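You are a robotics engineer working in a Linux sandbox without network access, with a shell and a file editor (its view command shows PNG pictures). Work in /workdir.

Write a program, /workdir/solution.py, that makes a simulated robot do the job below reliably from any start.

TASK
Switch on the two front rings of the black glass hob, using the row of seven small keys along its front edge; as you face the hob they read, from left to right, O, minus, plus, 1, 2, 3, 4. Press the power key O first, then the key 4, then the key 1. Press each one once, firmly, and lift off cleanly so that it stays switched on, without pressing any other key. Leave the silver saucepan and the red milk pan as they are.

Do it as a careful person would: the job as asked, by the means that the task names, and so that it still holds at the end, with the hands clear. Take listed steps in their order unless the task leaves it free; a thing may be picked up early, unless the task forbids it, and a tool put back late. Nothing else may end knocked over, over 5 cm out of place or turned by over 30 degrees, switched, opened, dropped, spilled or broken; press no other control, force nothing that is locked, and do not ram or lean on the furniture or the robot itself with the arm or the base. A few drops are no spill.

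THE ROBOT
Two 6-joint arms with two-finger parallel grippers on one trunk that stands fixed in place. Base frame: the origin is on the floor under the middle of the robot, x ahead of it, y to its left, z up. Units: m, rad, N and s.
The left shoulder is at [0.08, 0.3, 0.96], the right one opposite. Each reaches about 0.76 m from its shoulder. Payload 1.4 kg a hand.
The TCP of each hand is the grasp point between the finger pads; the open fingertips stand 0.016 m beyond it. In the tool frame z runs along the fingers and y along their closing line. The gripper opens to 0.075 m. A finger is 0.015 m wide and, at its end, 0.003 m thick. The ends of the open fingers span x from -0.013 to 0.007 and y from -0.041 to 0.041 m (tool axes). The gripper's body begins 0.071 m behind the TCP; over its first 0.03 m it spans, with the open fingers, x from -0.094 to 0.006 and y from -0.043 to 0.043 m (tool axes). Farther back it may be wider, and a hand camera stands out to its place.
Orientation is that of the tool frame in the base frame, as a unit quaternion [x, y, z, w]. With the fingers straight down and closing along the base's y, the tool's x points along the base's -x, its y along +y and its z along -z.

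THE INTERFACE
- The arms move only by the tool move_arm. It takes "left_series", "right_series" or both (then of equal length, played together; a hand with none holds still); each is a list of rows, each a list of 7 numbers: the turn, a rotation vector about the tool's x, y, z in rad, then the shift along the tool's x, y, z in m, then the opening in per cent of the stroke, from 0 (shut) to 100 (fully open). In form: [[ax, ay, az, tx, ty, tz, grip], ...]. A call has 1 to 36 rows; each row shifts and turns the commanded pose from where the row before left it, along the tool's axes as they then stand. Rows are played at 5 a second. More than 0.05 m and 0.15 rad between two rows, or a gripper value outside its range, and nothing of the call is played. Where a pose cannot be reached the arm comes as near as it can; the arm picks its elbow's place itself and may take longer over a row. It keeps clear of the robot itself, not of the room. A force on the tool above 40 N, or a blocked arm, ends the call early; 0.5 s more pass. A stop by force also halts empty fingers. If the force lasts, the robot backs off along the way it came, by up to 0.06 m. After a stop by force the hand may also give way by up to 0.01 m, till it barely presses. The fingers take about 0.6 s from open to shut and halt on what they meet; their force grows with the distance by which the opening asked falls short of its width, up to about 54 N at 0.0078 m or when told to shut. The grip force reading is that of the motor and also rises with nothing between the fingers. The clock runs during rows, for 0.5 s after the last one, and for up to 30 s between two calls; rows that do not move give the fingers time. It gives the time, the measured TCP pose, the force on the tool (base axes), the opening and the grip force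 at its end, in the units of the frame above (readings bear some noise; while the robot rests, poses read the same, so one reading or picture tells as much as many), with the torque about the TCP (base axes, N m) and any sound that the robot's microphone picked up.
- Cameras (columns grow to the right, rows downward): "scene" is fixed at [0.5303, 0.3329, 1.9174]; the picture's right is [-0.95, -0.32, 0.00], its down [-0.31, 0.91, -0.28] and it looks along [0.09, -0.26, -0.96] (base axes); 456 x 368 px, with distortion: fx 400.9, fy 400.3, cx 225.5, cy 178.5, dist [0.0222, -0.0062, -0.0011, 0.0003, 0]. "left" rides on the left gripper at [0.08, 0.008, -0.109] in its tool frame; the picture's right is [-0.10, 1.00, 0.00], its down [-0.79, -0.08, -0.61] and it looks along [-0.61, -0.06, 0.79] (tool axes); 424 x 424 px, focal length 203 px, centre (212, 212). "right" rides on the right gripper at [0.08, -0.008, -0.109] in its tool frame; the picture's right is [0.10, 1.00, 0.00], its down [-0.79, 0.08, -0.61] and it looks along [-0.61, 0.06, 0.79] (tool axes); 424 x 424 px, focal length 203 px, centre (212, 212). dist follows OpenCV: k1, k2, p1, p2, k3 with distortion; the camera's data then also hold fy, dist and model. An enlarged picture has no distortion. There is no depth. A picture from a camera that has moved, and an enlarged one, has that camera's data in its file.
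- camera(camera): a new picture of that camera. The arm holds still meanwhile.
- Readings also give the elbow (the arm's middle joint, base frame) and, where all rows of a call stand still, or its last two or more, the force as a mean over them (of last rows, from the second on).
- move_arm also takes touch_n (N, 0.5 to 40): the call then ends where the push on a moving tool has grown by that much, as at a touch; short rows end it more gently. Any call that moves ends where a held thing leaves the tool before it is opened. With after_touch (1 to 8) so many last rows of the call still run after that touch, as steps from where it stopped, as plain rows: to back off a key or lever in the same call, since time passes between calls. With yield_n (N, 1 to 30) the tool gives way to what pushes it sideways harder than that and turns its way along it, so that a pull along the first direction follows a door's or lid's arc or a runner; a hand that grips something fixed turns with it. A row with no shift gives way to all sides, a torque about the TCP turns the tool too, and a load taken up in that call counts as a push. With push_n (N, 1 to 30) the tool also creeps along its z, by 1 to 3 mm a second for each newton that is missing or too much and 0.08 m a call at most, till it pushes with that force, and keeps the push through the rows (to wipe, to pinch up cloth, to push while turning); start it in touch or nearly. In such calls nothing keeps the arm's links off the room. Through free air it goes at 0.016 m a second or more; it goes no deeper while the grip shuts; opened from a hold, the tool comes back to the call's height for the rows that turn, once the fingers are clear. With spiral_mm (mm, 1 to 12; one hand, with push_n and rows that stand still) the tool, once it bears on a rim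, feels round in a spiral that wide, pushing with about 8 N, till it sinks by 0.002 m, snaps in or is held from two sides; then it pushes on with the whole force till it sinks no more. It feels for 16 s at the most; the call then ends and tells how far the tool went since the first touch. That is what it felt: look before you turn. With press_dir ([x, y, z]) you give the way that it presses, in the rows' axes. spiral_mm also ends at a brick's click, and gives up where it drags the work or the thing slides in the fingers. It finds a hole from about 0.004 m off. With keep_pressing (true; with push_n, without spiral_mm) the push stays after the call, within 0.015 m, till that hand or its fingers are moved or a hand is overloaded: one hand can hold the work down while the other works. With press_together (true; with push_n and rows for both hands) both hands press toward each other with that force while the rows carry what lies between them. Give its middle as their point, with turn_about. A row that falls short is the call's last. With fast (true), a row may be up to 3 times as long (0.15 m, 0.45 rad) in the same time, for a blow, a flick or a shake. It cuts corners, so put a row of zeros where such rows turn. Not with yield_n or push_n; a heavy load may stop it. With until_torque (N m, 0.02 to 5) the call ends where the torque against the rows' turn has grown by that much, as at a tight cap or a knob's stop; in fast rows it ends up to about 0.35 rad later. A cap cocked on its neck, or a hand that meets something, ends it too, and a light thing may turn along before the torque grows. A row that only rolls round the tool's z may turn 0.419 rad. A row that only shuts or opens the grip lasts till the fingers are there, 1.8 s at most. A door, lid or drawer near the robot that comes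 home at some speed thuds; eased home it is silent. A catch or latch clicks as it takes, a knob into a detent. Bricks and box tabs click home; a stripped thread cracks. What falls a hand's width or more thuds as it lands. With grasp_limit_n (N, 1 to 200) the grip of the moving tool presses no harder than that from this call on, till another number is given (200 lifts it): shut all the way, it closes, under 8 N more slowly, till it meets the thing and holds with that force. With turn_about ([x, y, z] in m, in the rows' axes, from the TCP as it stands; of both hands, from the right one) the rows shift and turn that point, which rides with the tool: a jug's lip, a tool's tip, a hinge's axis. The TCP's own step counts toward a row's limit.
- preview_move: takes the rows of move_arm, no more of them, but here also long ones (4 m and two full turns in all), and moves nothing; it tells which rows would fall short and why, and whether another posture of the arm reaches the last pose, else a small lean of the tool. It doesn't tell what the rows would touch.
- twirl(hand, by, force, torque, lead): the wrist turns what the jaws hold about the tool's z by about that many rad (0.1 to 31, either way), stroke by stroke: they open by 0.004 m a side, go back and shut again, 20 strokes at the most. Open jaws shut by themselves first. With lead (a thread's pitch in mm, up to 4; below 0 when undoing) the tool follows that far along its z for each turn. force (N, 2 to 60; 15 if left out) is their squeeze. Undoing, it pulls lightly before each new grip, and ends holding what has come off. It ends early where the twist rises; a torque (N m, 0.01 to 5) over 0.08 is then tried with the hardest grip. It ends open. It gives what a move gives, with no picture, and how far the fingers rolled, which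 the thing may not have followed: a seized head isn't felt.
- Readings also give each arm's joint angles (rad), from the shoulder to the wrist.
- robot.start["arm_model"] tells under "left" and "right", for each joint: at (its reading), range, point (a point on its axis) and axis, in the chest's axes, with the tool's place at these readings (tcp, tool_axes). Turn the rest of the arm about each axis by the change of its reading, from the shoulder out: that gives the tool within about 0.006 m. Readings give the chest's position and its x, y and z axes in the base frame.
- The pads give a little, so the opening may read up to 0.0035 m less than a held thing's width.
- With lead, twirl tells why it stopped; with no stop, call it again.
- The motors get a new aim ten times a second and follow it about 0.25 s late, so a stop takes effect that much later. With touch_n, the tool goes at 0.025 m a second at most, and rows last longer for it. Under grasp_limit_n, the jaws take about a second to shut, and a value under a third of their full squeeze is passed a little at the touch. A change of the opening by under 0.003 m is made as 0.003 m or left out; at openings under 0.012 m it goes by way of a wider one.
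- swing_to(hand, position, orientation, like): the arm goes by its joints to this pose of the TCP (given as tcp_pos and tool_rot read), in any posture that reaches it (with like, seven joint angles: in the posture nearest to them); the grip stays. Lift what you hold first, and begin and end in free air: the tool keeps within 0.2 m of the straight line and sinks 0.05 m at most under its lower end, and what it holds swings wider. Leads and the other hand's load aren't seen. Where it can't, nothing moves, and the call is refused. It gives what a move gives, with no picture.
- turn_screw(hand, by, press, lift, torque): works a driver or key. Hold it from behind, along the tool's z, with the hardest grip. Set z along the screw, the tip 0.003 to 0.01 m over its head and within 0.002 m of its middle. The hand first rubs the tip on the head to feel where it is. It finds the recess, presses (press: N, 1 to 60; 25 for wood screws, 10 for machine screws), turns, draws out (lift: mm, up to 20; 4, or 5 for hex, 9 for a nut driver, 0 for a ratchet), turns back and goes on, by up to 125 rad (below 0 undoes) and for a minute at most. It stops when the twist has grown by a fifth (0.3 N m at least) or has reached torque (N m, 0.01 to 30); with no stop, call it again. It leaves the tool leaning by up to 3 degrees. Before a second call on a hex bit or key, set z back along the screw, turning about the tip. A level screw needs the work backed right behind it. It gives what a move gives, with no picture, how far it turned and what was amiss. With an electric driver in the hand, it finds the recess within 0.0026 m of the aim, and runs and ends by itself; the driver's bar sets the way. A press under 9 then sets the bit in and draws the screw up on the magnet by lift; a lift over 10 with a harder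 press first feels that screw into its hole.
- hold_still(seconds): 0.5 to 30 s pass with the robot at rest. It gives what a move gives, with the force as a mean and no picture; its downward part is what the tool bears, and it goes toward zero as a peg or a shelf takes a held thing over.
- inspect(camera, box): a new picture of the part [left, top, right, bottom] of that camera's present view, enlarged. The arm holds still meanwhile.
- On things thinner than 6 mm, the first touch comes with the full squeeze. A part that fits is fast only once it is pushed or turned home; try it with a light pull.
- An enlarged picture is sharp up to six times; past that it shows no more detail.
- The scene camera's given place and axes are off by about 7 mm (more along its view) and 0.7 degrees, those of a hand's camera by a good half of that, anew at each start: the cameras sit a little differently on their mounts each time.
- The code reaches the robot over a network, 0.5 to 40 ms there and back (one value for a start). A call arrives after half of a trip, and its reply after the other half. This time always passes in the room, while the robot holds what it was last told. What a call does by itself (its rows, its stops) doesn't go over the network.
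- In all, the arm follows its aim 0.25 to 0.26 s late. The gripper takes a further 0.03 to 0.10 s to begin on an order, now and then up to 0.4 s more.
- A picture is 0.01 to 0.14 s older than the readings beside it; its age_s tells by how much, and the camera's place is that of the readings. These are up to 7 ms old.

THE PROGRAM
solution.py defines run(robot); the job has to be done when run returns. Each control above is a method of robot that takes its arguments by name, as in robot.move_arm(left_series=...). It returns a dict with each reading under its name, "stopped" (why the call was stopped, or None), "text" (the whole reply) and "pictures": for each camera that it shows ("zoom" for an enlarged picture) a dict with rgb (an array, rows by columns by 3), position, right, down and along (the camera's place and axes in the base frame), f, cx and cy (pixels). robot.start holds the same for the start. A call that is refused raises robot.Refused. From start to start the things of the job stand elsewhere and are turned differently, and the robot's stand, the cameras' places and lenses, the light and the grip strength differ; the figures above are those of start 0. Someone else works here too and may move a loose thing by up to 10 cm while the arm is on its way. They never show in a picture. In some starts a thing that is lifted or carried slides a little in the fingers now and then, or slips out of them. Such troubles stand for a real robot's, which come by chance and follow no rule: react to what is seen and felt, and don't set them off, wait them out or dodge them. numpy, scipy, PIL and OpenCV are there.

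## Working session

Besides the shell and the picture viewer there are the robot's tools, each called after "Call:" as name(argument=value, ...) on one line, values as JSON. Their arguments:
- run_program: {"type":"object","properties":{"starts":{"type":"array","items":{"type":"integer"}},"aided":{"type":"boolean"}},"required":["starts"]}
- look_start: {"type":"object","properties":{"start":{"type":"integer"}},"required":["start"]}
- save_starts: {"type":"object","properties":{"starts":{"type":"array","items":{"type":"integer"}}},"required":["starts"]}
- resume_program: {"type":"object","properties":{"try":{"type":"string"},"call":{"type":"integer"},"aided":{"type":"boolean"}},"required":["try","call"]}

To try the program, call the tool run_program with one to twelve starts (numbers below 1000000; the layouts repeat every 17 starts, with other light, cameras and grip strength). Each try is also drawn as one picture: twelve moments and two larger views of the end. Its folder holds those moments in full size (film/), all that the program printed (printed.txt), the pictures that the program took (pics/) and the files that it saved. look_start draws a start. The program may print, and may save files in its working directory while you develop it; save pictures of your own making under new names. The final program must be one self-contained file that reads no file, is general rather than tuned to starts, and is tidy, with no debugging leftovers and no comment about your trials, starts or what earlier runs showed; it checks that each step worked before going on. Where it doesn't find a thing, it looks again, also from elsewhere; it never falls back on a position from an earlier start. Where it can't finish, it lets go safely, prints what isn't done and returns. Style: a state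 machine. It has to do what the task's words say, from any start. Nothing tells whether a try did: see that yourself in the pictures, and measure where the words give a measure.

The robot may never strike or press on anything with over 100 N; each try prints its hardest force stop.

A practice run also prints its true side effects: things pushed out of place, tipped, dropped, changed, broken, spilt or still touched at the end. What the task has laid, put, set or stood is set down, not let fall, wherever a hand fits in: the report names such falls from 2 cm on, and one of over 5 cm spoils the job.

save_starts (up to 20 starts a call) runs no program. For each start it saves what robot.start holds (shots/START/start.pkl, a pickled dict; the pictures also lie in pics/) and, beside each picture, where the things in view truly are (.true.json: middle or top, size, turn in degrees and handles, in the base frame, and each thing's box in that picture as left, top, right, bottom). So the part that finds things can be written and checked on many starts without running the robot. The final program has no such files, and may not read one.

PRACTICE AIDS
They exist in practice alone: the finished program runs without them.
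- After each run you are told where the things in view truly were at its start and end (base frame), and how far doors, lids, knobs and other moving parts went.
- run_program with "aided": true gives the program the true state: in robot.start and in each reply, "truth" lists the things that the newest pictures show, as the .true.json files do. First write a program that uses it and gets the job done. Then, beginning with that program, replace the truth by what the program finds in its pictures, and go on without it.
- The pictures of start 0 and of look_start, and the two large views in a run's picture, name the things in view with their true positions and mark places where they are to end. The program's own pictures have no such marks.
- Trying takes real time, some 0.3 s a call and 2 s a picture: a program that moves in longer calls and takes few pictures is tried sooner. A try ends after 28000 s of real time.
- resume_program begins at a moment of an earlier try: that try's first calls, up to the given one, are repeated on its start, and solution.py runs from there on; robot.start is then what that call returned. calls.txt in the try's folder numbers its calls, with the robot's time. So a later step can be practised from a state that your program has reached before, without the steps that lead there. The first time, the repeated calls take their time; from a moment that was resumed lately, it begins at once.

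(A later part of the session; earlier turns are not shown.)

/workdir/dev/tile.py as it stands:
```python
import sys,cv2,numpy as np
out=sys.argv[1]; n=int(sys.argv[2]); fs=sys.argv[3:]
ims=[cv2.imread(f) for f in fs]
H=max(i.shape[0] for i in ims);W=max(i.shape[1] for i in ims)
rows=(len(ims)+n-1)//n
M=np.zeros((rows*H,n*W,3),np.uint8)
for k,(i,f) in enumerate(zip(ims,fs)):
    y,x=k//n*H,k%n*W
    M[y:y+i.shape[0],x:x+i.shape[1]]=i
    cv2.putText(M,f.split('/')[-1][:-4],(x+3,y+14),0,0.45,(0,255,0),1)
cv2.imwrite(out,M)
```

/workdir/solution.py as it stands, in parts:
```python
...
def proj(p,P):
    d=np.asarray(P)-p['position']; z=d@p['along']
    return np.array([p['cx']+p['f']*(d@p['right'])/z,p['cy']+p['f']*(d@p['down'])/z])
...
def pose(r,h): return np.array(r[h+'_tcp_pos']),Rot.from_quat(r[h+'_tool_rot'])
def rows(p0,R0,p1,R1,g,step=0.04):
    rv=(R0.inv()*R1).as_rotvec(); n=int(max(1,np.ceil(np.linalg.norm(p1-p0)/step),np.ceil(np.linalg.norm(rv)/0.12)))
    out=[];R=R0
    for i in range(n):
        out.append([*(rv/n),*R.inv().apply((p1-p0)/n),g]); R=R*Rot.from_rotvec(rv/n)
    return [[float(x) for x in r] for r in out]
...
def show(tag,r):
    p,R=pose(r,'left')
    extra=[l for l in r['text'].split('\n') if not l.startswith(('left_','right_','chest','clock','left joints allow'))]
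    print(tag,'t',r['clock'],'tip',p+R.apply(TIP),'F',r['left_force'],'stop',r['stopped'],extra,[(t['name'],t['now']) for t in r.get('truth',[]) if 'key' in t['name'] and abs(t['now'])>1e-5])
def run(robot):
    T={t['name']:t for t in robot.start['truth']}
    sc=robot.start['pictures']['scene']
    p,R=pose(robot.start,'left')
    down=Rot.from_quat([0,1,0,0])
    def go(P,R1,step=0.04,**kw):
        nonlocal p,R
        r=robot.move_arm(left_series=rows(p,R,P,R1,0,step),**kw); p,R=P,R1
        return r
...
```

```bash
cd /workdir/runs/004_start7; cut -c1-330 printed.txt | head -52; ls pics | grep png | tr '\n' ' '
```

```text
up t 1.1 tip [0.374  0.3001 0.9547] F [-2.2, 0.8, -2.8] stop None [] []
== power [0.554 0.258 0.913]
pre t 2.5 tip [0.5199 0.2587 0.9858] F [-8.2, 1.5, -3.1] stop None [] []
hover t 3.4 tip [0.5505 0.2581 0.9408] F [-8.8, 1.1, -2.3] stop None [] []
corr t 4.2 tip [0.5548 0.2576 0.9337] F [-4.9, 0.2, -0.8] stop None [] []
corr t 4.9 tip [0.5559 0.2567 0.9338] F [-1.8, 0.6, -0.2] stop None [] []
dn t 5.7 tip [0.5559 0.2573 0.9225] F [2.0, 0.6, 1.5] stop None [] []
dn cmd 0.9165 t 6.4 tip [0.5564 0.257  0.9187] F [3.8, -0.3, 1.8] stop None [] []
dn cmd 0.9135 t 7.1 tip [0.5568 0.2565 0.9166] F [-1.1, 0.5, 0.0] stop None [] []
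dn cmd 0.9105 t 7.8 tip [0.5568 0.2562 0.9151] F [-2.7, 1.1, 2.2] stop None ['heard: click'] [('hob power key', 0.0014)]
dn cmd 0.9075 t 8.5 tip [0.557  0.2562 0.9152] F [7.5, -0.6, 5.9] stop None [] [('hob power key', 0.0014)]
dn cmd 0.9045 t 9.3 tip [0.5574 0.2572 0.9151] F [5.4, -0.9, 6.7] stop None [] [('hob power key', 0.0014)]
dn cmd 0.9015 t 10.0 tip [0.5574 0.2571 0.915 ] F [5.4, -0.6, 7.3] stop None [] [('hob power key', 0.0014)]
dn cmd 0.8985 t 10.7 tip [0.5574 0.2573 0.9149] F [4.1, 0.4, 6.7] stop None [] [('hob power key', 0.0014)]
dn cmd 0.8955 t 11.4 tip [0.5574 0.2572 0.9148] F [2.8, -0.5, 8.5] stop None [] [('hob power key', 0.0014)]
dn cmd 0.8925 t 12.2 tip [0.5571 0.2572 0.9143] F [3.6, -1.1, 8.6] stop None [] [('hob power key', 0.0014)]
dn cmd 0.8895 t 12.9 tip [0.5572 0.2571 0.9141] F [3.4, 0.7, 10.6] stop None [] [('hob power key', 0.0014)]
dn cmd 0.8865 t 13.6 tip [0.5573 0.2567 0.9138] F [3.3, 0.6, 11.1] stop None [] [('hob power key', 0.0014)]
dn cmd 0.8835 t 14.3 tip [0.5574 0.2568 0.9138] F [2.8, 0.0, 12.2] stop None [] [('hob power key', 0.0014)]
dn cmd 0.8805 t 15.1 tip [0.5574 0.2569 0.9136] F [2.8, -0.6, 13.3] stop None [] [('hob power key', 0.0014)]
dn cmd 0.8775 t 15.9 tip [0.5574 0.2564 0.9136] F [1.8, 0.2, 13.6] stop None [] [('hob power key', 0.0014)]
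taken
hold t 16.9 tip [0.5574 0.2569 0.9135] F [-0.4, 0.5, 12.8] stop None [] [('hob power key', 0.0014)]
lift t 17.9 tip [0.5568 0.2571 0.9344] F [-10.4, 0.2, -2.8] stop None [] []
back t 19.0 tip [0.4564 0.2576 0.9532] F [6.8, -0.3, 2.2] stop None [] []
== four zone [ 0.554 -0.002  0.913]
pre t 20.8 tip [0.5113 0.0476 0.9809] F [-3.6, 2.8, -1.1] stop None ['left hand out of reach, approached as far as the arm can: row 6 (row 6: joint 4 at its end (1 is at the shoulder); short by 0.015 m and 0.0 rad)'] []
hover t 21.7 tip [0.5366 0.048  0.9378] F [-2.3, 0.0, 2.0] stop None [] []
corr t 22.4 tip [0.5368 0.0479 0.9382] F [-1.4, 0.6, 1.1] stop None ["left hand out of reach, approached as far as the arm can: row 1 (row 1: the arm can't take that pose from this posture; short by 0.027 m and 0.0 rad)"] []
corr t 23.1 tip [0.5372 0.0477 0.9368] F [-4.0, 0.8, 0.6] stop None ["left hand out of reach, approached as far as the arm can: row 1 (row 1: the arm can't take that pose from this posture; short by 0.026 m and 0.0 rad)"] []
dn t 23.9 tip [0.5386 0.0467 0.9206] F [9.4, -5.6, 1.5] stop None [] []
dn cmd 0.9150 t 24.6 tip [0.5376 0.0475 0.9188] F [5.9, -2.7, 2.8] stop None [] []
dn cmd 0.9120 t 25.4 tip [0.5366 0.0476 0.9179] F [10.9, -5.4, 4.0] stop None [] []
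dn cmd 0.9090 t 26.1 tip [0.5363 0.0474 0.9176] F [11.7, -6.8, 5.5] stop None [] []
dn cmd 0.9060 t 26.8 tip [0.5368 0.0481 0.9171] F [5.6, -4.2, 4.1] stop None [] []
dn cmd 0.9030 t 27.5 tip [0.5369 0.0481 0.9168] F [6.0, -3.2, 5.7] stop None [] []
dn cmd 0.9000 t 28.3 tip [0.5368 0.048  0.9166] F [5.0, -3.1, 6.6] stop None [] []
dn cmd 0.8970 t 29.0 tip [0.5365 0.0481 0.9164] F [6.6, -4.1, 8.1] stop None [] []
dn cmd 0.8940 t 29.7 tip [0.5364 0.0484 0.9163] F [4.5, -2.3, 7.9] stop None [] []
dn cmd 0.8910 t 30.4 tip [0.5363 0.0481 0.9163] F [5.3, -2.3, 7.4] stop None [] []
dn cmd 0.8880 t 31.1 tip [0.5364 0.048  0.916 ] F [4.4, -2.9, 8.9] stop None [] []
dn cmd 0.8850 t 31.9 tip [0.5367 0.0482 0.9157] F [2.9, -2.5, 9.8] stop None [] []
dn cmd 0.8820 t 32.6 tip [0.5365 0.0478 0.9159] F [5.5, -4.7, 11.1] stop None [] []
dn cmd 0.8790 t 33.3 tip [0.5368 0.0481 0.9154] F [2.8, -1.8, 10.4] stop None [] []
dn cmd 0.8760 t 34.0 tip [0.5369 0.0484 0.9153] F [2.1, -2.8, 10.6] stop None [] []
taken
hold t 35.1 tip [0.5369 0.0484 0.9153] F [3.0, -1.7, 11.9] stop None [] []
lift t 36.0 tip [0.5372 0.0471 0.9322] F [-7.8, 4.1, -1.7] stop None [] []
back t 37.2 tip [0.4387 0.0478 0.9634] F [6.5, -4.9, 2.7] stop None [] []
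== one zone [0.554 0.118 0.913]
pre t 38.9 tip [0.4727 0.2677 0.9822] F [2.7, -0.8, -1.6] stop None [] []
hover t 40.1 tip [0.5035 0.2664 0.9507] F [4.7, 0.0, 3.0] stop None [] []
000_left.png 000_right.png 000_scene.png 002_zoom.png 004_left.png 008_left.png 009_zoom.png 028_left.png 029_zoom.png 032_left.png 034_zoom.png 036_left.png 041_left.png 042_zoom.png 060_left.png 061_zoom.png 064_left.png 067_zoom.png 069_left.png 073_left.png 074_zoom.png 093_left.png 094_zoom.png 097_left.png 099_zoom.png 
```

```bash
cd /workdir; P=runs/004_start7/pics; python3 dev/tile.py dev/a.png 4 $P/002_zoom.png $P/034_zoom.png $P/067_zoom.png $P/099_zoom.png $P/004_left.png $P/008_left.png $P/009_zoom.png $P/029_zoom.png  $P/032_left.png $P/073_left.png $P/074_zoom.png $P/094_zoom.png
```

```text
(no output)
```

View /workdir/dev/a.png

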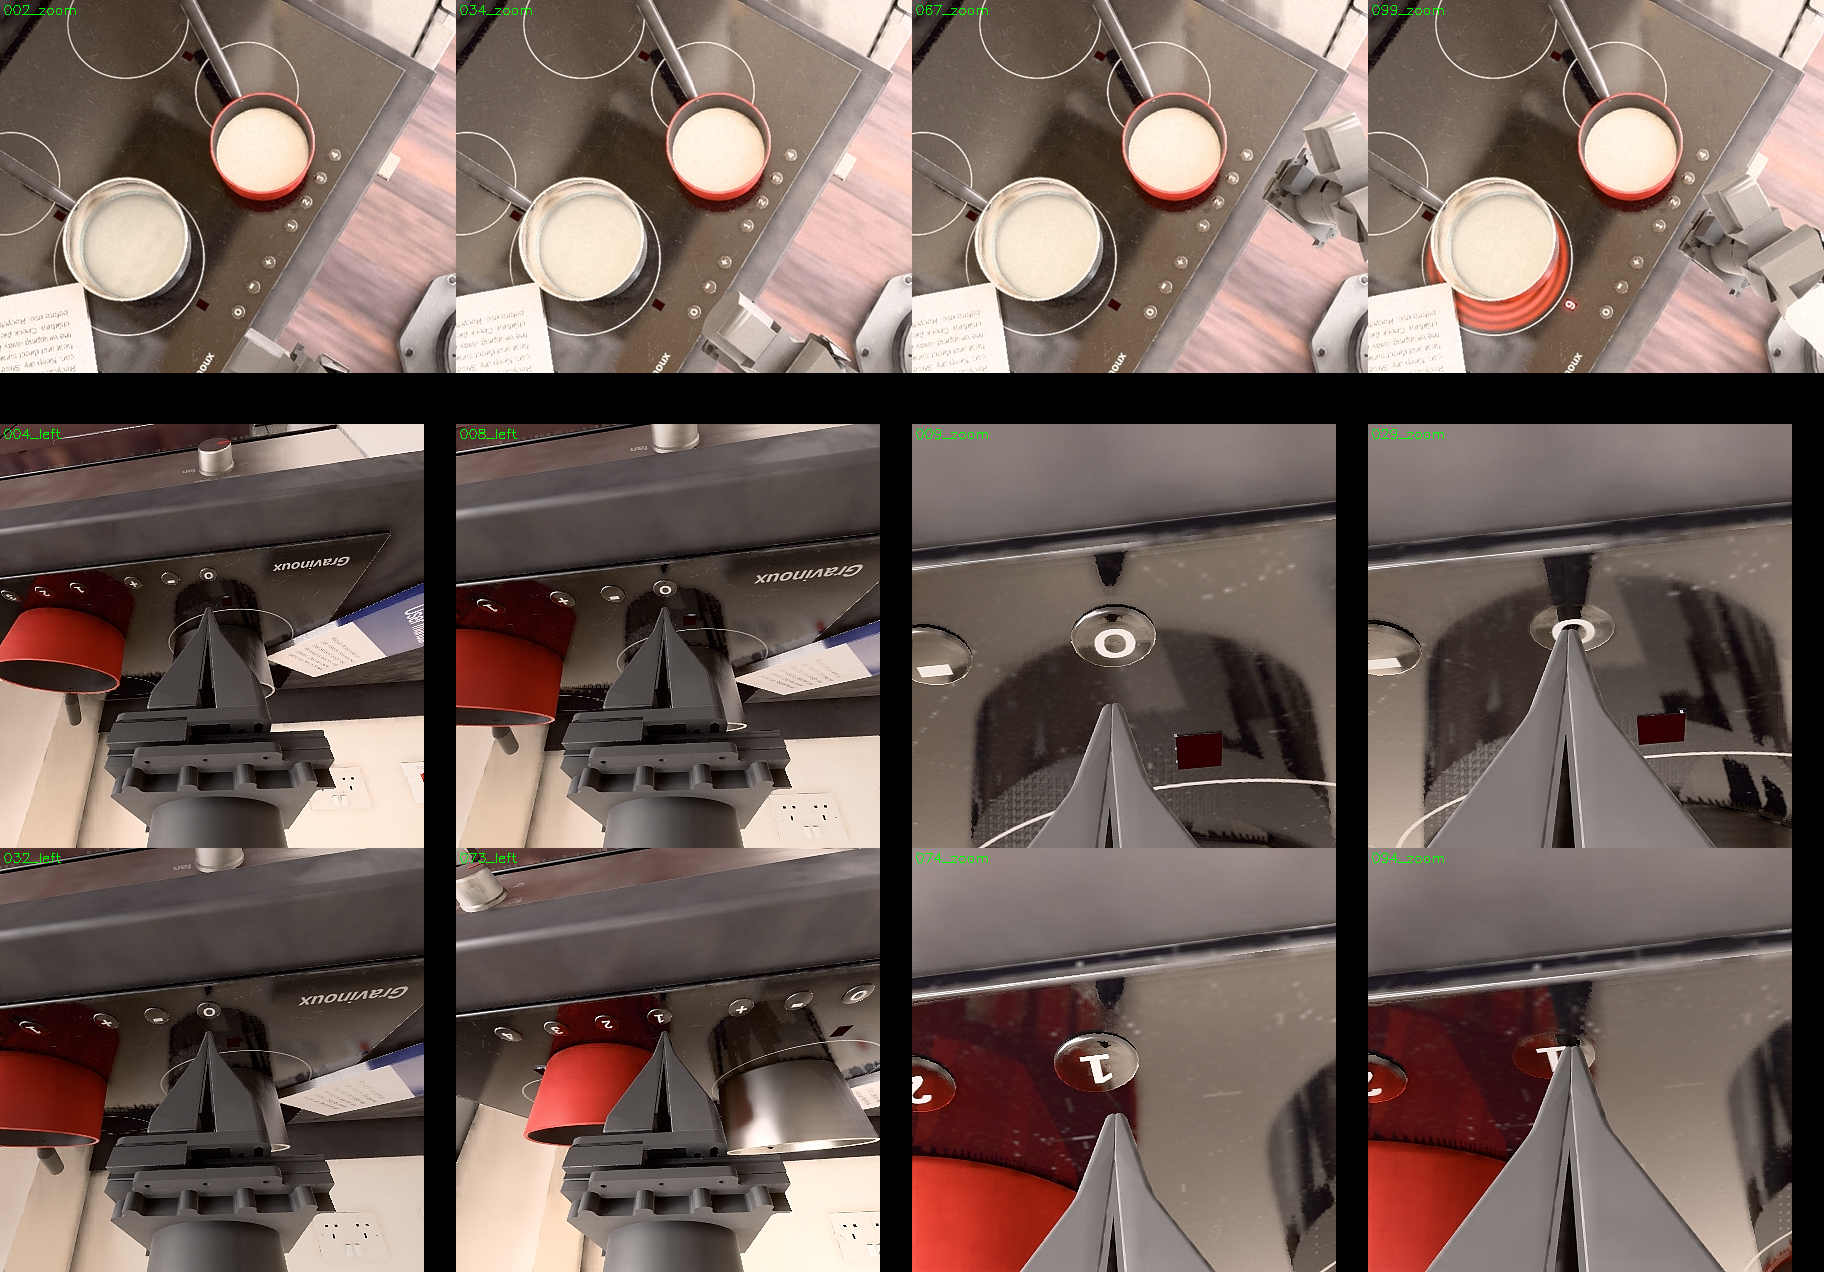

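```bash
cd /workdir; cp solution.py dev/exp2.py; python3 - <<'E'
s=open('solution.py').read()
s=s[:s.index('def run(robot)')]+'''
def zbox(robot,pic,pts,cam='scene'):
    uv=np.array([proj(pic,q) for q in pts]); H,W=pic['rgb'].shape[:2]
    lo=np.clip(uv.min(0),0,[W-20,H-20]);hi=np.clip(uv.max(0),20,[W,H])
    return robot.inspect(camera=cam,box=[int(lo[0]),int(lo[1]),int(hi[0]),int(hi[1])])['pictures']['zoom']
def run(robot):
    T={t['name']:t for t in robot.start['truth']}
    D={'truth':T}
    sc=robot.start['pictures']['scene']
    p,R=pose(robot.start,'left')
    down=Rot.from_quat([0,1,0,0])
    def go(P,R1,step=0.04,g=0,**kw):
        nonlocal p,R
        r=robot.move_arm(left_series=rows(p,R,np.array(P),R1,g,step)+[[0,0,0,0,0,0,g]]*3,**kw); p,R=np.array(P),R1
        show('go',r)
        return r
    K1=np.array(T['hob one zone key']['handles'][0])
    R1=Rot.from_euler('y',-35,degrees=True)*down
    go(p+[-0.02,0,0.06],R,g=100)
    r=go([0.32,0.3,1.05],R1,g=100)
    h=robot.camera(camera='left')['pictures']['left']; D['hand_open']=h
    D['tip_open']=robot.inspect(camera='left',box=[132,112,292,272])['pictures']['zoom'];D['r_open']=r
    r=go(p,R1,g=0)
    D['tip_shut']=robot.inspect(camera='left',box=[132,112,292,272])['pictures']['zoom'];D['r_shut']=r
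    D['scene']=robot.camera(camera='scene')['pictures']['scene']
    D['row']=zbox(robot,sc,[K1+[a,b,0] for a in(-0.03,0.03) for b in (-0.15,0.17)])
    D['hob']=zbox(robot,sc,[K1+[a,b,c] for a in(-0.08,0.4) for b in (-0.28,0.25) for c in (0,0.1)])
    for n in ['milk pan','saucepan']:
        t=T[n];y=np.radians(t['yaw']);c=np.array(t['centre'])-0.076*np.array([np.cos(y),np.sin(y),0]);c[2]=1.0
        D[n]=zbox(robot,sc,[c+[0.235*np.cos(a),0.235*np.sin(a),0] for a in np.arange(0,6.28,0.3)])
    r=go([K1[0]-0.11,K1[1]+0.03,1.04],R1);D['r_view']=r
    D['hand_view']=robot.camera(camera='left')['pictures']['left']
    pickle.dump(D,open('data.pkl','wb'))
'''
open('solution.py','w').write(s)
E
```

```text
(no output)
```

Call:
run_program(starts=[1,2,13], aided=true)

```text
start 1: the program ran to its end; ended at 8 s after 13 calls; force stops 0; side effects: none; picture: runs/005_start1/film.png
truly, at the start (base frame, m): hob power key middle [0.504, 0.308, 0.911], slid to -0.0 (shut 0.0, open 0.002); hob four zone key middle [0.504, 0.048, 0.911], slid to -0.0 (shut 0.0, open 0.002); hob one zone key middle [0.504, 0.168, 0.911], slid to -0.0 (shut 0.0, open 0.002); hob two zone key middle [0.504, 0.128, 0.911], slid to -0.0 (shut 0.0, open 0.002); hob three zone key middle [0.504, 0.088, 0.911], slid to -0.0 (shut 0.0, open 0.002); hob plus key middle [0.504, 0.228, 0.911], slid to -0.0 (shut 0.0, open 0.002); hob minus key middle [0.504, 0.268, 0.911], slid to -0.0 (shut 0.0, open 0.002); milk pan middle [0.66, 0.016, 0.962], turned -1.0 degrees; saucepan middle [0.704, 0.236, 0.97], turned -16.0 degrees; oven function knob middle [0.448, 0.326, 0.8], turned to -0.0 degrees (shut 0.0, open 180.0); oven temperature knob middle [0.448, 0.028, 0.8],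 turned to -0.0 degrees (shut 0.0, open 260.0); fridge door middle [0.477, -0.615, 1.065], turned to 0.0 degrees (shut 0.0, open 100.0); oven door middle [0.467, 0.178, 0.509], turned to -0.0 degrees (shut 0.0, open 86.0)
truly, at the end (base frame, m): hob power key middle [0.504, 0.308, 0.911], slid to -0.0 (shut 0.0, open 0.002); hob four zone key middle [0.504, 0.048, 0.911], slid to -0.0 (shut 0.0, open 0.002); hob one zone key middle [0.504, 0.168, 0.911], slid to -0.0 (shut 0.0, open 0.002); hob two zone key middle [0.504, 0.128, 0.911], slid to -0.0 (shut 0.0, open 0.002); hob three zone key middle [0.504, 0.088, 0.911], slid to -0.0 (shut 0.0, open 0.002); hob plus key middle [0.504, 0.228, 0.911], slid to -0.0 (shut 0.0, open 0.002); hob minus key middle [0.504, 0.268, 0.911], slid to -0.0 (shut 0.0, open 0.002); milk pan middle [0.66, 0.016, 0.962], turned -1.0 degrees; saucepan middle [0.704, 0.236, 0.97], turned -16.0 degrees; oven function knob middle [0.448, 0.326, 0.8], turned to -0.0 degrees (shut 0.0, open 180.0); oven temperature knob middle [0.448, 0.028, 0.8], turned to -0.0 degrees (shut 0.0, open 260.0); fridge door middle [0.477, -0.615, 1.065], turned to 0.0 degrees (shut 0.0, open 100.0)
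truly, parts that move: hob power key slides from 0 (shut) to 2 (open) mm: -0 at the start, -0 to -0 on the way, -0 at the end; hob four zone key slides from 0 (shut) to 2 (open) mm: -0 at the start, -0 to -0 on the way, -0 at the end; hob one zone key slides from 0 (shut) to 2 (open) mm: -0 at the start, -0 to -0 on the way, -0 at the end; hob two zone key slides from 0 (shut) to 2 (open) mm: -0 at the start, -0 to -0 on the way, -0 at the end; hob three zone key slides from 0 (shut) to 2 (open) mm: -0 at the start, -0 to -0 on the way, -0 at the end; hob plus key slides from 0 (shut) to 2 (open) mm: -0 at the start, -0 to -0 on the way, -0 at the end; hob minus key slides from 0 (shut) to 2 (open) mm: -0 at the start, -0 to -0 on the way, -0 at the end; oven function knob turns from 0 (shut) to 180 (open) degrees: -0 at the start, -0 to -0 on the way, -0 at the end
go t 1.6 tip [0.2809 0.3006 0.9282] F [1.9, 0.7, -1.8] stop None [] []
go t 3.9 tip [0.3221 0.2999 1.0303] F [0.6, -1.2, -1.8] stop None [] []
go t 6.1 tip [0.323  0.2997 1.0323] F [0.1, 0.0, -0.9] stop None [] []
go t 8.2 tip [0.395  0.1988 1.0213] F [-2.6, 2.3, -1.9] stop None [] []

start 2: the program ran to its end; ended at 8 s after 13 calls; force stops 0; side effects: none; picture: runs/005_start2/film.png
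truly, at the start (base frame, m): hob power key middle [0.604, 0.258, 0.911], slid to -0.0 (shut 0.0, open 0.002); hob four zone key middle [0.604, -0.002, 0.911], slid to -0.0 (shut 0.0, open 0.002); hob one zone key middle [0.604, 0.118, 0.911], slid to -0.0 (shut 0.0, open 0.002); hob two zone key middle [0.604, 0.078, 0.911], slid to -0.0 (shut 0.0, open 0.002); hob three zone key middle [0.604, 0.038, 0.911], slid to -0.0 (shut 0.0, open 0.002); hob plus key middle [0.604, 0.178, 0.911], slid to -0.0 (shut 0.0, open 0.002); hob minus key middle [0.604, 0.218, 0.911], slid to -0.0 (shut 0.0, open 0.002); milk pan middle [0.701, -0.044, 0.962], turned -177.0 degrees; saucepan middle [0.735, 0.194, 0.97], turned 179.0 degrees; oven function knob middle [0.548, 0.276, 0.8], turned to -0.0 degrees (shut 0.0, open 180.0); oven temperature knob middle [0.548, -0.022, 0.8], turned to -0.0 degrees (shut 0.0, open 260.0); white tub middle [0.375, 0.635, 0.92], turned 0.0 degrees; lid middle [0.375, 0.635, 0.935], turned 0.0 degrees; fridge door middle [0.577, -0.665, 1.065], turned to 0.0 degrees (shut 0.0, open 100.0); oven manual middle [0.785, 0.515, 0.915], turned 42.0 degrees; oven door middle [0.567, 0.128, 0.509], turned to -0.0 degrees (shut 0.0, open 86.0)
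truly, at the end (base frame, m): hob power key middle [0.604, 0.258, 0.911], slid to -0.0 (shut 0.0, open 0.002); hob four zone key middle [0.604, -0.002, 0.911], slid to -0.0 (shut 0.0, open 0.002); hob one zone key middle [0.604, 0.118, 0.911], slid to -0.0 (shut 0.0, open 0.002); hob two zone key middle [0.604, 0.078, 0.911], slid to -0.0 (shut 0.0, open 0.002); hob three zone key middle [0.604, 0.038, 0.911], slid to -0.0 (shut 0.0, open 0.002); hob plus key middle [0.604, 0.178, 0.911], slid to -0.0 (shut 0.0, open 0.002); hob minus key middle [0.604, 0.218, 0.911], slid to -0.0 (shut 0.0, open 0.002); milk pan middle [0.701, -0.044, 0.962], turned -177.0 degrees; saucepan middle [0.735, 0.194, 0.97], turned 179.0 degrees; oven function knob middle [0.548, 0.276, 0.8], turned to -0.0 degrees (shut 0.0, open 180.0); oven temperature knob middle [0.548, -0.022, 0.8], turned to -0.0 degrees (shut 0.0, open 260.0); fridge door middle [0.577, -0.665, 1.065], turned to 0.0 degrees (shut 0.0, open 100.0)
truly, parts that move: hob power key slides from 0 (shut) to 2 (open) mm: -0 at the start, -0 to -0 on the way, -0 at the end; hob four zone key slides from 0 (shut) to 2 (open) mm: -0 at the start, -0 to -0 on the way, -0 at the end; hob one zone key slides from 0 (shut) to 2 (open) mm: -0 at the start, -0 to -0 on the way, -0 at the end; hob two zone key slides from 0 (shut) to 2 (open) mm: -0 at the start, -0 to -0 on the way, -0 at the end; hob three zone key slides from 0 (shut) to 2 (open) mm: -0 at the start, -0 to -0 on the way, -0 at the end; hob plus key slides from 0 (shut) to 2 (open) mm: -0 at the start, -0 to -0 on the way, -0 at the end; hob minus key slides from 0 (shut) to 2 (open) mm: -0 at the start, -0 to -0 on the way, -0 at the end; oven function knob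 turns from 0 (shut) to 180 (open) degrees: -0 at the start, -0 to -0 on the way, -0 at the end
go t 1.5 tip [0.3729 0.2998 0.9266] F [0.1, -0.9, -1.0] stop None [] []
go t 3.8 tip [0.3257 0.3005 1.036 ] F [2.1, 0.3, 1.0] stop None [] []
go t 5.5 tip [0.3256 0.3    1.0363] F [-0.2, -0.2, -0.4] stop None [] []
go t 7.9 tip [0.4974 0.1486 1.0272] F [-5.7, 3.0, -3.2] stop None [] []

start 13: the program ran to its end; ended at 8 s after 13 calls; force stops 0; side effects: none; picture: runs/005_start13/film.png
truly, at the start (base frame, m): hob power key middle [0.554, 0.258, 0.911], slid to -0.0 (shut 0.0, open 0.002); hob four zone key middle [0.554, -0.002, 0.911], slid to -0.0 (shut 0.0, open 0.002); hob one zone key middle [0.554, 0.118, 0.911], slid to -0.0 (shut 0.0, open 0.002); hob two zone key middle [0.554, 0.078, 0.911], slid to -0.0 (shut 0.0, open 0.002); hob three zone key middle [0.554, 0.038, 0.911], slid to -0.0 (shut 0.0, open 0.002); hob plus key middle [0.554, 0.178, 0.911], slid to -0.0 (shut 0.0, open 0.002); hob minus key middle [0.554, 0.218, 0.911], slid to -0.0 (shut 0.0, open 0.002); milk pan middle [0.75, -0.04, 0.962], turned -61.0 degrees; saucepan middle [0.65, 0.236, 0.97], turned -178.0 degrees; oven function knob middle [0.498, 0.276, 0.8], turned to -0.0 degrees (shut 0.0, open 180.0); oven temperature knob middle [0.498, -0.022, 0.8], turned to -0.0 degrees (shut 0.0, open 260.0); oven manual middle [0.735, 0.515, 0.915], turned 42.0 degrees; fridge door middle [0.527, -0.665, 1.065], turned to 0.0 degrees (shut 0.0, open 100.0); oven door middle [0.517, 0.128, 0.509], turned to -0.0 degrees (shut 0.0, open 86.0)
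truly, at the end (base frame, m): hob power key middle [0.554, 0.258, 0.911], slid to -0.0 (shut 0.0, open 0.002); hob four zone key middle [0.554, -0.002, 0.911], slid to -0.0 (shut 0.0, open 0.002); hob one zone key middle [0.554, 0.118, 0.911], slid to -0.0 (shut 0.0, open 0.002); hob two zone key middle [0.554, 0.078, 0.911], slid to -0.0 (shut 0.0, open 0.002); hob three zone key middle [0.554, 0.038, 0.911], slid to -0.0 (shut 0.0, open 0.002); hob plus key middle [0.554, 0.178, 0.911], slid to -0.0 (shut 0.0, open 0.002); hob minus key middle [0.554, 0.218, 0.911], slid to -0.0 (shut 0.0, open 0.002); milk pan middle [0.75, -0.04, 0.962], turned -61.0 degrees; saucepan middle [0.65, 0.236, 0.97], turned -178.0 degrees; oven function knob middle [0.498, 0.276, 0.8], turned to -0.0 degrees (shut 0.0, open 180.0); oven temperature knob middle [0.498, -0.022, 0.8], turned to -0.0 degrees (shut 0.0, open 260.0); fridge door middle [0.527, -0.665, 1.065], turned to 0.0 degrees (shut 0.0, open 100.0)
truly, parts that move: hob power key slides from 0 (shut) to 2 (open) mm: -0 at the start, -0 to -0 on the way, -0 at the end; hob four zone key slides from 0 (shut) to 2 (open) mm: -0 at the start, -0 to -0 on the way, -0 at the end; hob one zone key slides from 0 (shut) to 2 (open) mm: -0 at the start, -0 to -0 on the way, -0 at the end; hob two zone key slides from 0 (shut) to 2 (open) mm: -0 at the start, -0 to -0 on the way, -0 at the end; hob three zone key slides from 0 (shut) to 2 (open) mm: -0 at the start, -0 to -0 on the way, -0 at the end; hob plus key slides from 0 (shut) to 2 (open) mm: -0 at the start, -0 to -0 on the way, -0 at the end; hob minus key slides from 0 (shut) to 2 (open) mm: -0 at the start, -0 to -0 on the way, -0 at the end; oven function knob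 turns from 0 (shut) to 180 (open) degrees: -0 at the start, -0 to -0 on the way, -0 at the end
go t 1.6 tip [0.3733 0.2989 0.9264] F [0.6, 0.2, -1.3] stop None [] []
go t 3.9 tip [0.3232 0.302  1.037 ] F [1.9, -1.7, 2.3] stop None [] []
go t 5.7 tip [0.3231 0.3016 1.0369] F [0.9, -1.3, 1.2] stop None [] []
go t 8.1 tip [0.4498 0.1479 1.0272] F [-3.9, 2.2, -1.4] stop None [] []
```

```bash
cd /workdir; ls runs/005_start1; cat > dev/v.py <<'E'
import pickle,cv2,numpy as np
rows=[]
for s in [1,2,13]:
    D=pickle.load(open(f'runs/005_start{s}/data.pkl','rb'))
    r=[]
    for k in ['tip_open','tip_shut','row','hob','hand_view']:
        im=D[k]['rgb'][:,:,::-1];print(s,k,im.shape,D[k]['f'])
        M=np.zeros((424,456,3),np.uint8);im=im[:424,:456];M[:im.shape[0],:im.shape[1]]=im;r.append(cv2.resize(M,None,fx=0.8,fy=0.8,interpolation=cv2.INTER_AREA))
    rows.append(np.hstack(r))
cv2.imwrite('dev/a.png',np.vstack(rows))
E
python3 dev/v.py
```

```text
calls.txt
data.pkl
film
film.png
pics
printed.txt
solution.py
1 tip_open (424, 424, 3) 538.3
1 tip_shut (424, 424, 3) 538.3
1 row (373, 456, 3) 1461.4
1 hob (373, 456, 3) 687.7
1 hand_view (424, 424, 3) 203.1
2 tip_open (424, 424, 3) 538.3
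2 tip_shut (424, 424, 3) 538.3
2 row (373, 456, 3) 1263.5
2 hob (373, 456, 3) 654.9
2 hand_view (424, 424, 3) 203.1
13 tip_open (424, 424, 3) 538.3
13 tip_shut (424, 424, 3) 538.3
13 row (373, 456, 3) 1457.0
13 hob (373, 456, 3) 619.0
13 hand_view (424, 424, 3) 203.1
```

View /workdir/dev/a.png

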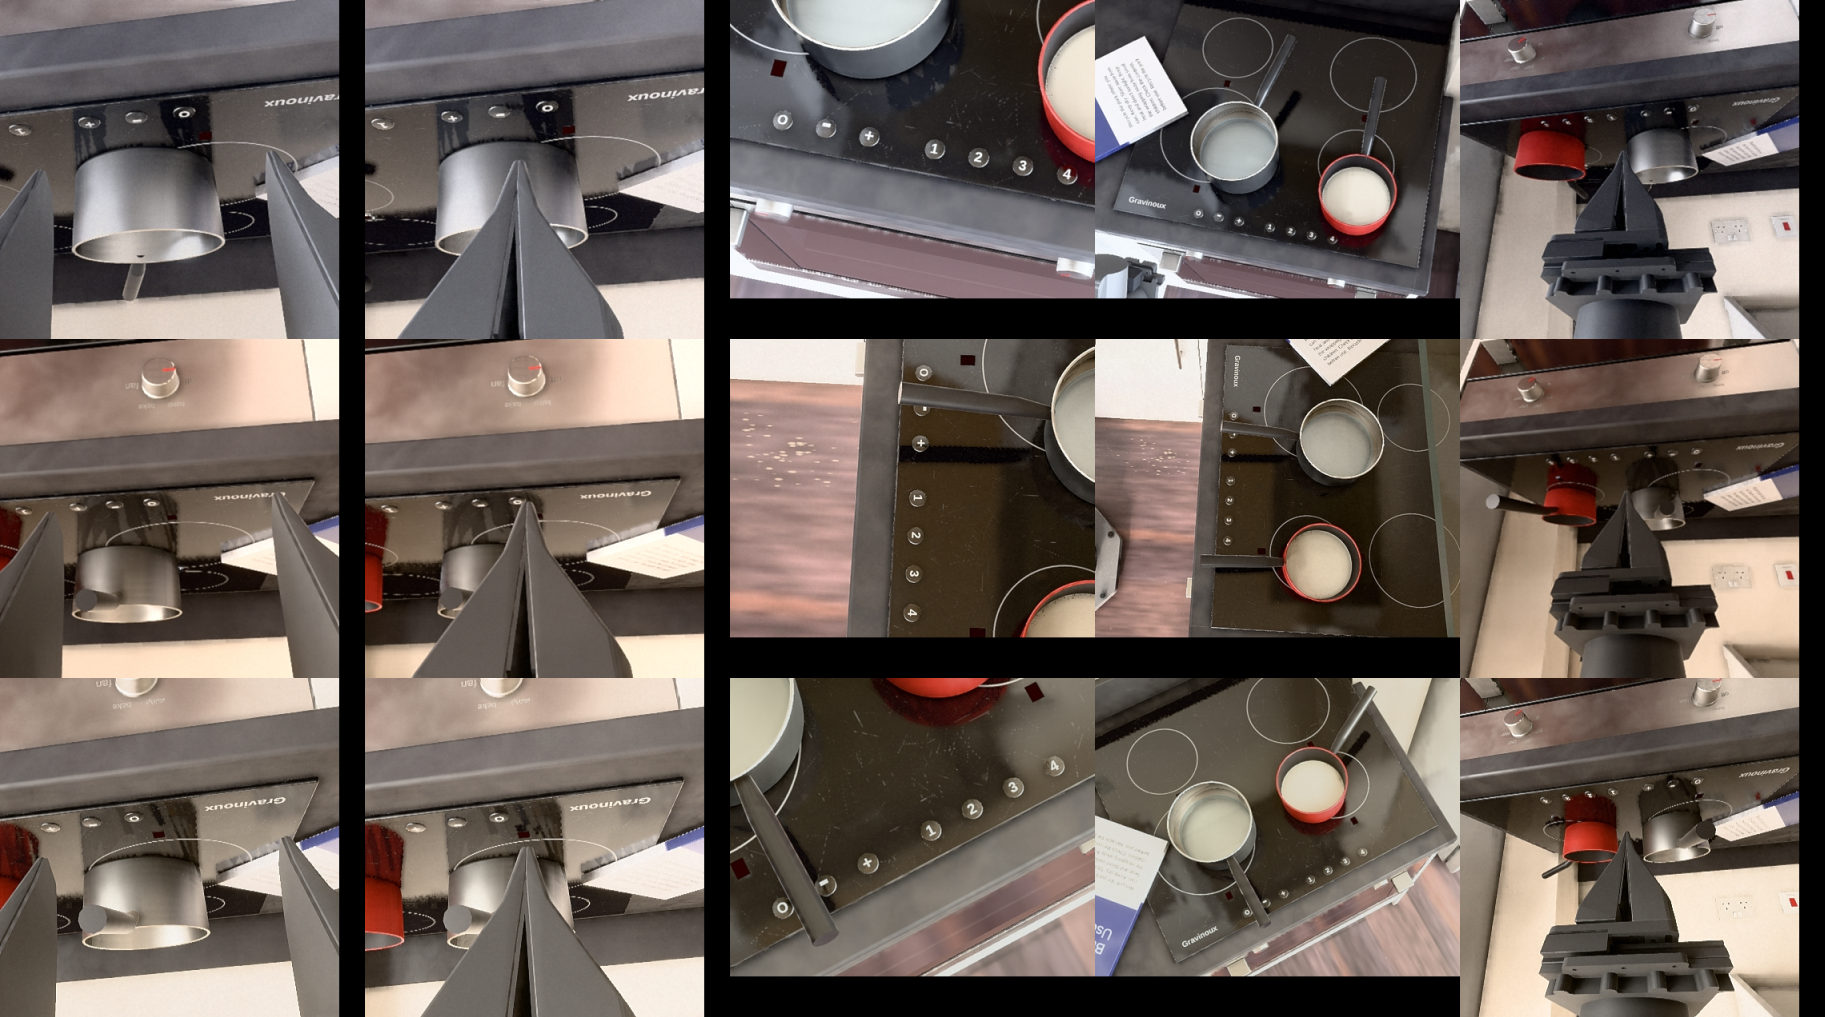

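```bash
cd /workdir; cat > dev/common.py <<'E'
import pickle,cv2,numpy as np,json
np.set_printoptions(precision=4,suppress=True,linewidth=170)
def proj(p,X):
    d=np.asarray(X)-np.array(p['position']); z=d@np.array(p['along'])
    x=(d@np.array(p['right']))/z;y=(d@np.array(p['down']))/z
    if 'dist' in p:
        k1,k2,p1,p2,k3=p['dist'];r=x*x+y*y;g=1+r*(k1+r*(k2+r*k3))
        x,y=x*g+2*p1*x*y+p2*(r+2*x*x),y*g+p1*(r+2*y*y)+2*p2*x*y
    return np.stack([p['cx']+p['f']*x,p['cy']+p.get('fy',p['f'])*y],-1)
def rect(p,O,xr,yr,z,s):
    X,Y=np.meshgrid(np.arange(xr[1],xr[0],-s),np.arange(yr[1],yr[0],-s),indexing='ij')
    uv=proj(p,np.stack([X+O[0],Y+O[1],X*0+z],-1)).astype(np.float32)
    return cv2.remap(p['rgb'][:,:,::-1].copy(),uv[...,0],uv[...,1],cv2.INTER_CUBIC)
E
cat > dev/v.py <<'E'
from common import *
rows=[]
for s in [1,2,13]:
    D=pickle.load(open(f'runs/005_start{s}/data.pkl','rb'))
    O=np.array(D['truth']['hob power key']['handles'][0])
    o=rect(D['row'],O,(-0.04,0.035),(-0.3,0.04),0.913,0.0002)
    o[::6,200::100]=(0,0,255);o[175::100,::6]=(0,0,255)
    rows.append(o)
cv2.imwrite('dev/a.png',np.vstack(rows))
E
python3 dev/v.py
```

```text
(no output)
```

View /workdir/dev/a.png

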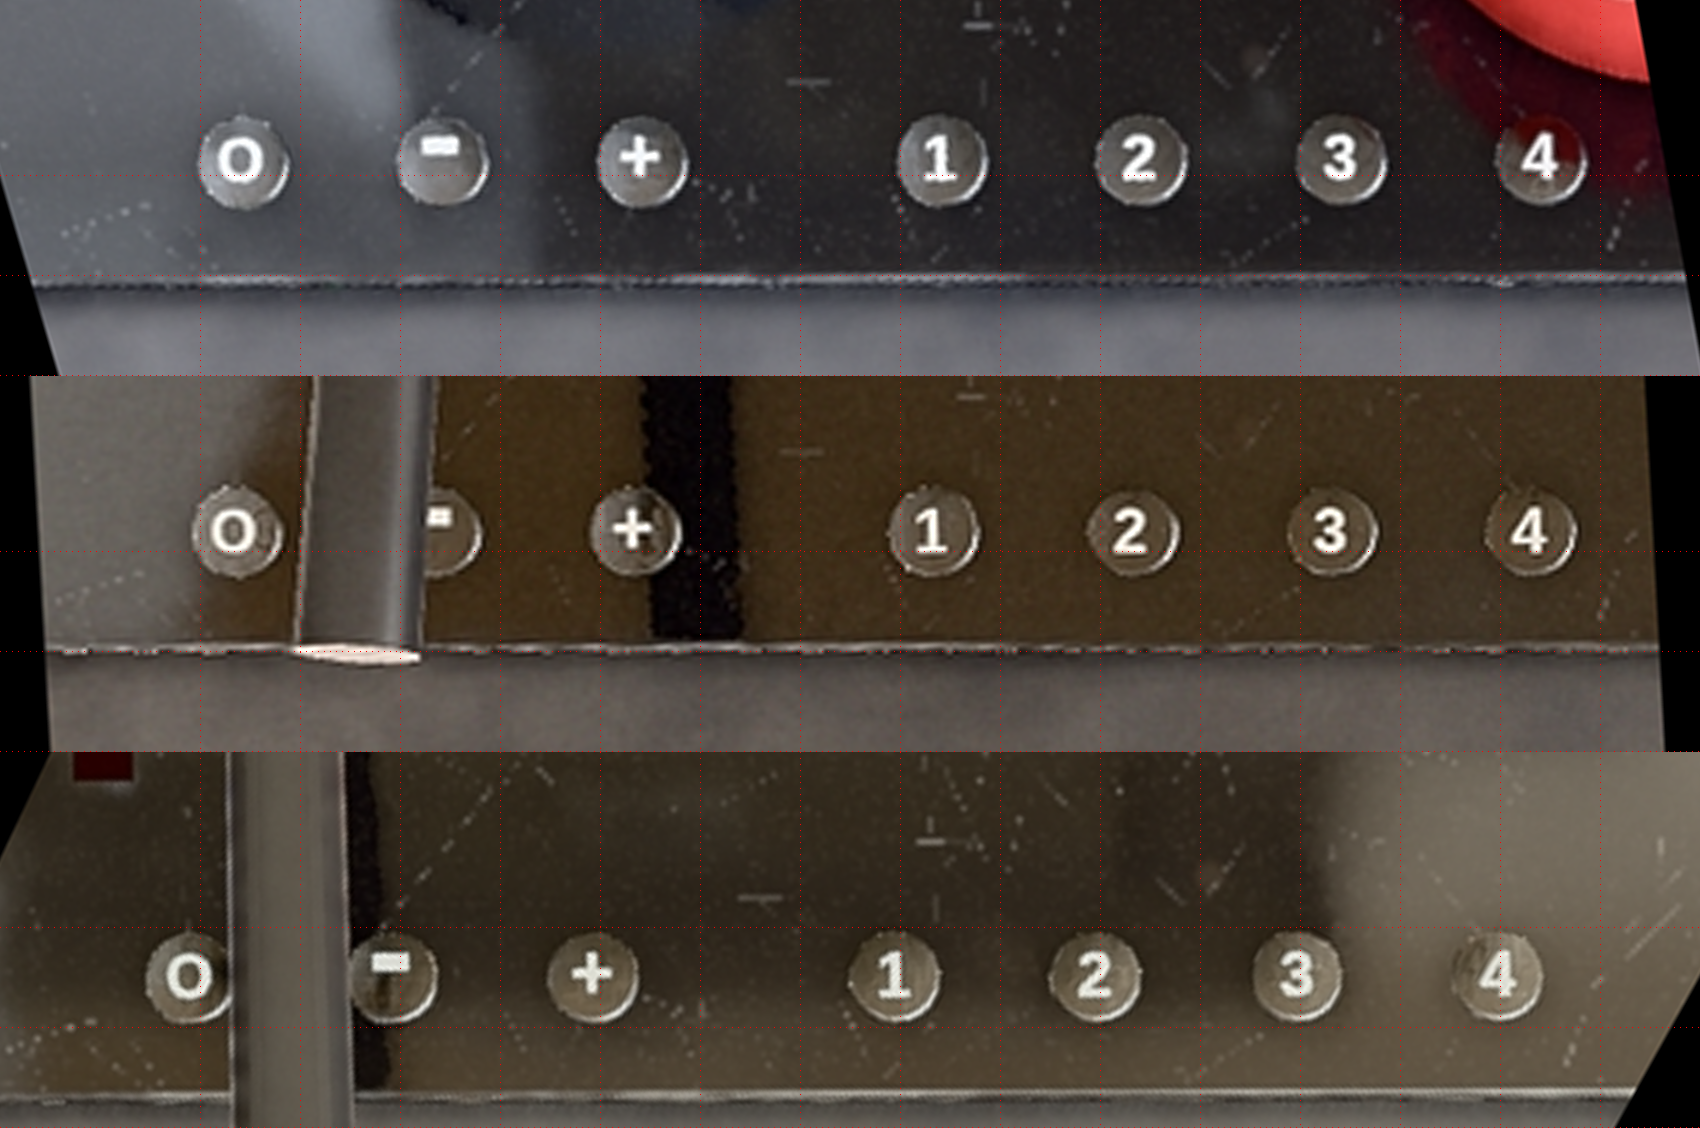

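```bash
cd /workdir; cat > dev/v.py <<'E'
from common import *
C={1:[(244,162),(444,162),(643,162),(942,161),(1142,161),(1342,161),(1541,161)],2:[(237,156),(437,156),(636,156),(934,156),(1133,156),(1332,156),(1531,156)],13:[(191,225),(393,225),(593,225),(894,225),(1095,225),(1297,225),(1497,225)]}
acc=[];hobs=[]
for s in [1,2,13]:
    D=pickle.load(open(f'runs/005_start{s}/data.pkl','rb'))
    O=np.array(D['truth']['hob power key']['handles'][0])
    o=rect(D['row'],O,(-0.04,0.035),(-0.3,0.04),0.913,0.0002)
    acc.append(np.hstack([o[y-60:y+60,x-60:x+60] for x,y in C[s]]))
    O2=O+[0.035-C[s][0][1]*0.0002,0.04-C[s][0][0]*0.0002,0]
    h=rect(D['hob'],O2,(-0.12,0.5),(-0.46,0.2),0.911,0.001)
    h=cv2.convertScaleAbs(h,alpha=1.5)
    h[::5,::50]=(0,0,255);h[::50,::5]=(0,0,255)
    for v in range(0,660,100): cv2.putText(h,str(200-v),(v,12),0,0.4,(0,255,0),1);cv2.putText(h,str(500-v),(0,v),0,0.4,(0,255,0),1)
    hobs.append(h)
m=np.median(acc,0).astype(np.uint8);np.save('dev/glyph_mean.npy',m)
m=cv2.resize(m,None,fx=2,fy=2,interpolation=cv2.INTER_CUBIC)
m[::4,::20]=(0,0,255);m[::20,::4]=(0,0,255);m[120,::2]=(255,0,0);m[::2,120::240]=(255,0,0)
H=np.hstack(hobs);M=np.zeros((240+H.shape[0],H.shape[1],3),np.uint8);M[:240,:m.shape[1]]=m;M[240:]=H
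cv2.imwrite('dev/a.png',M)
E
python3 dev/v.py
```

```text
(no output)
```

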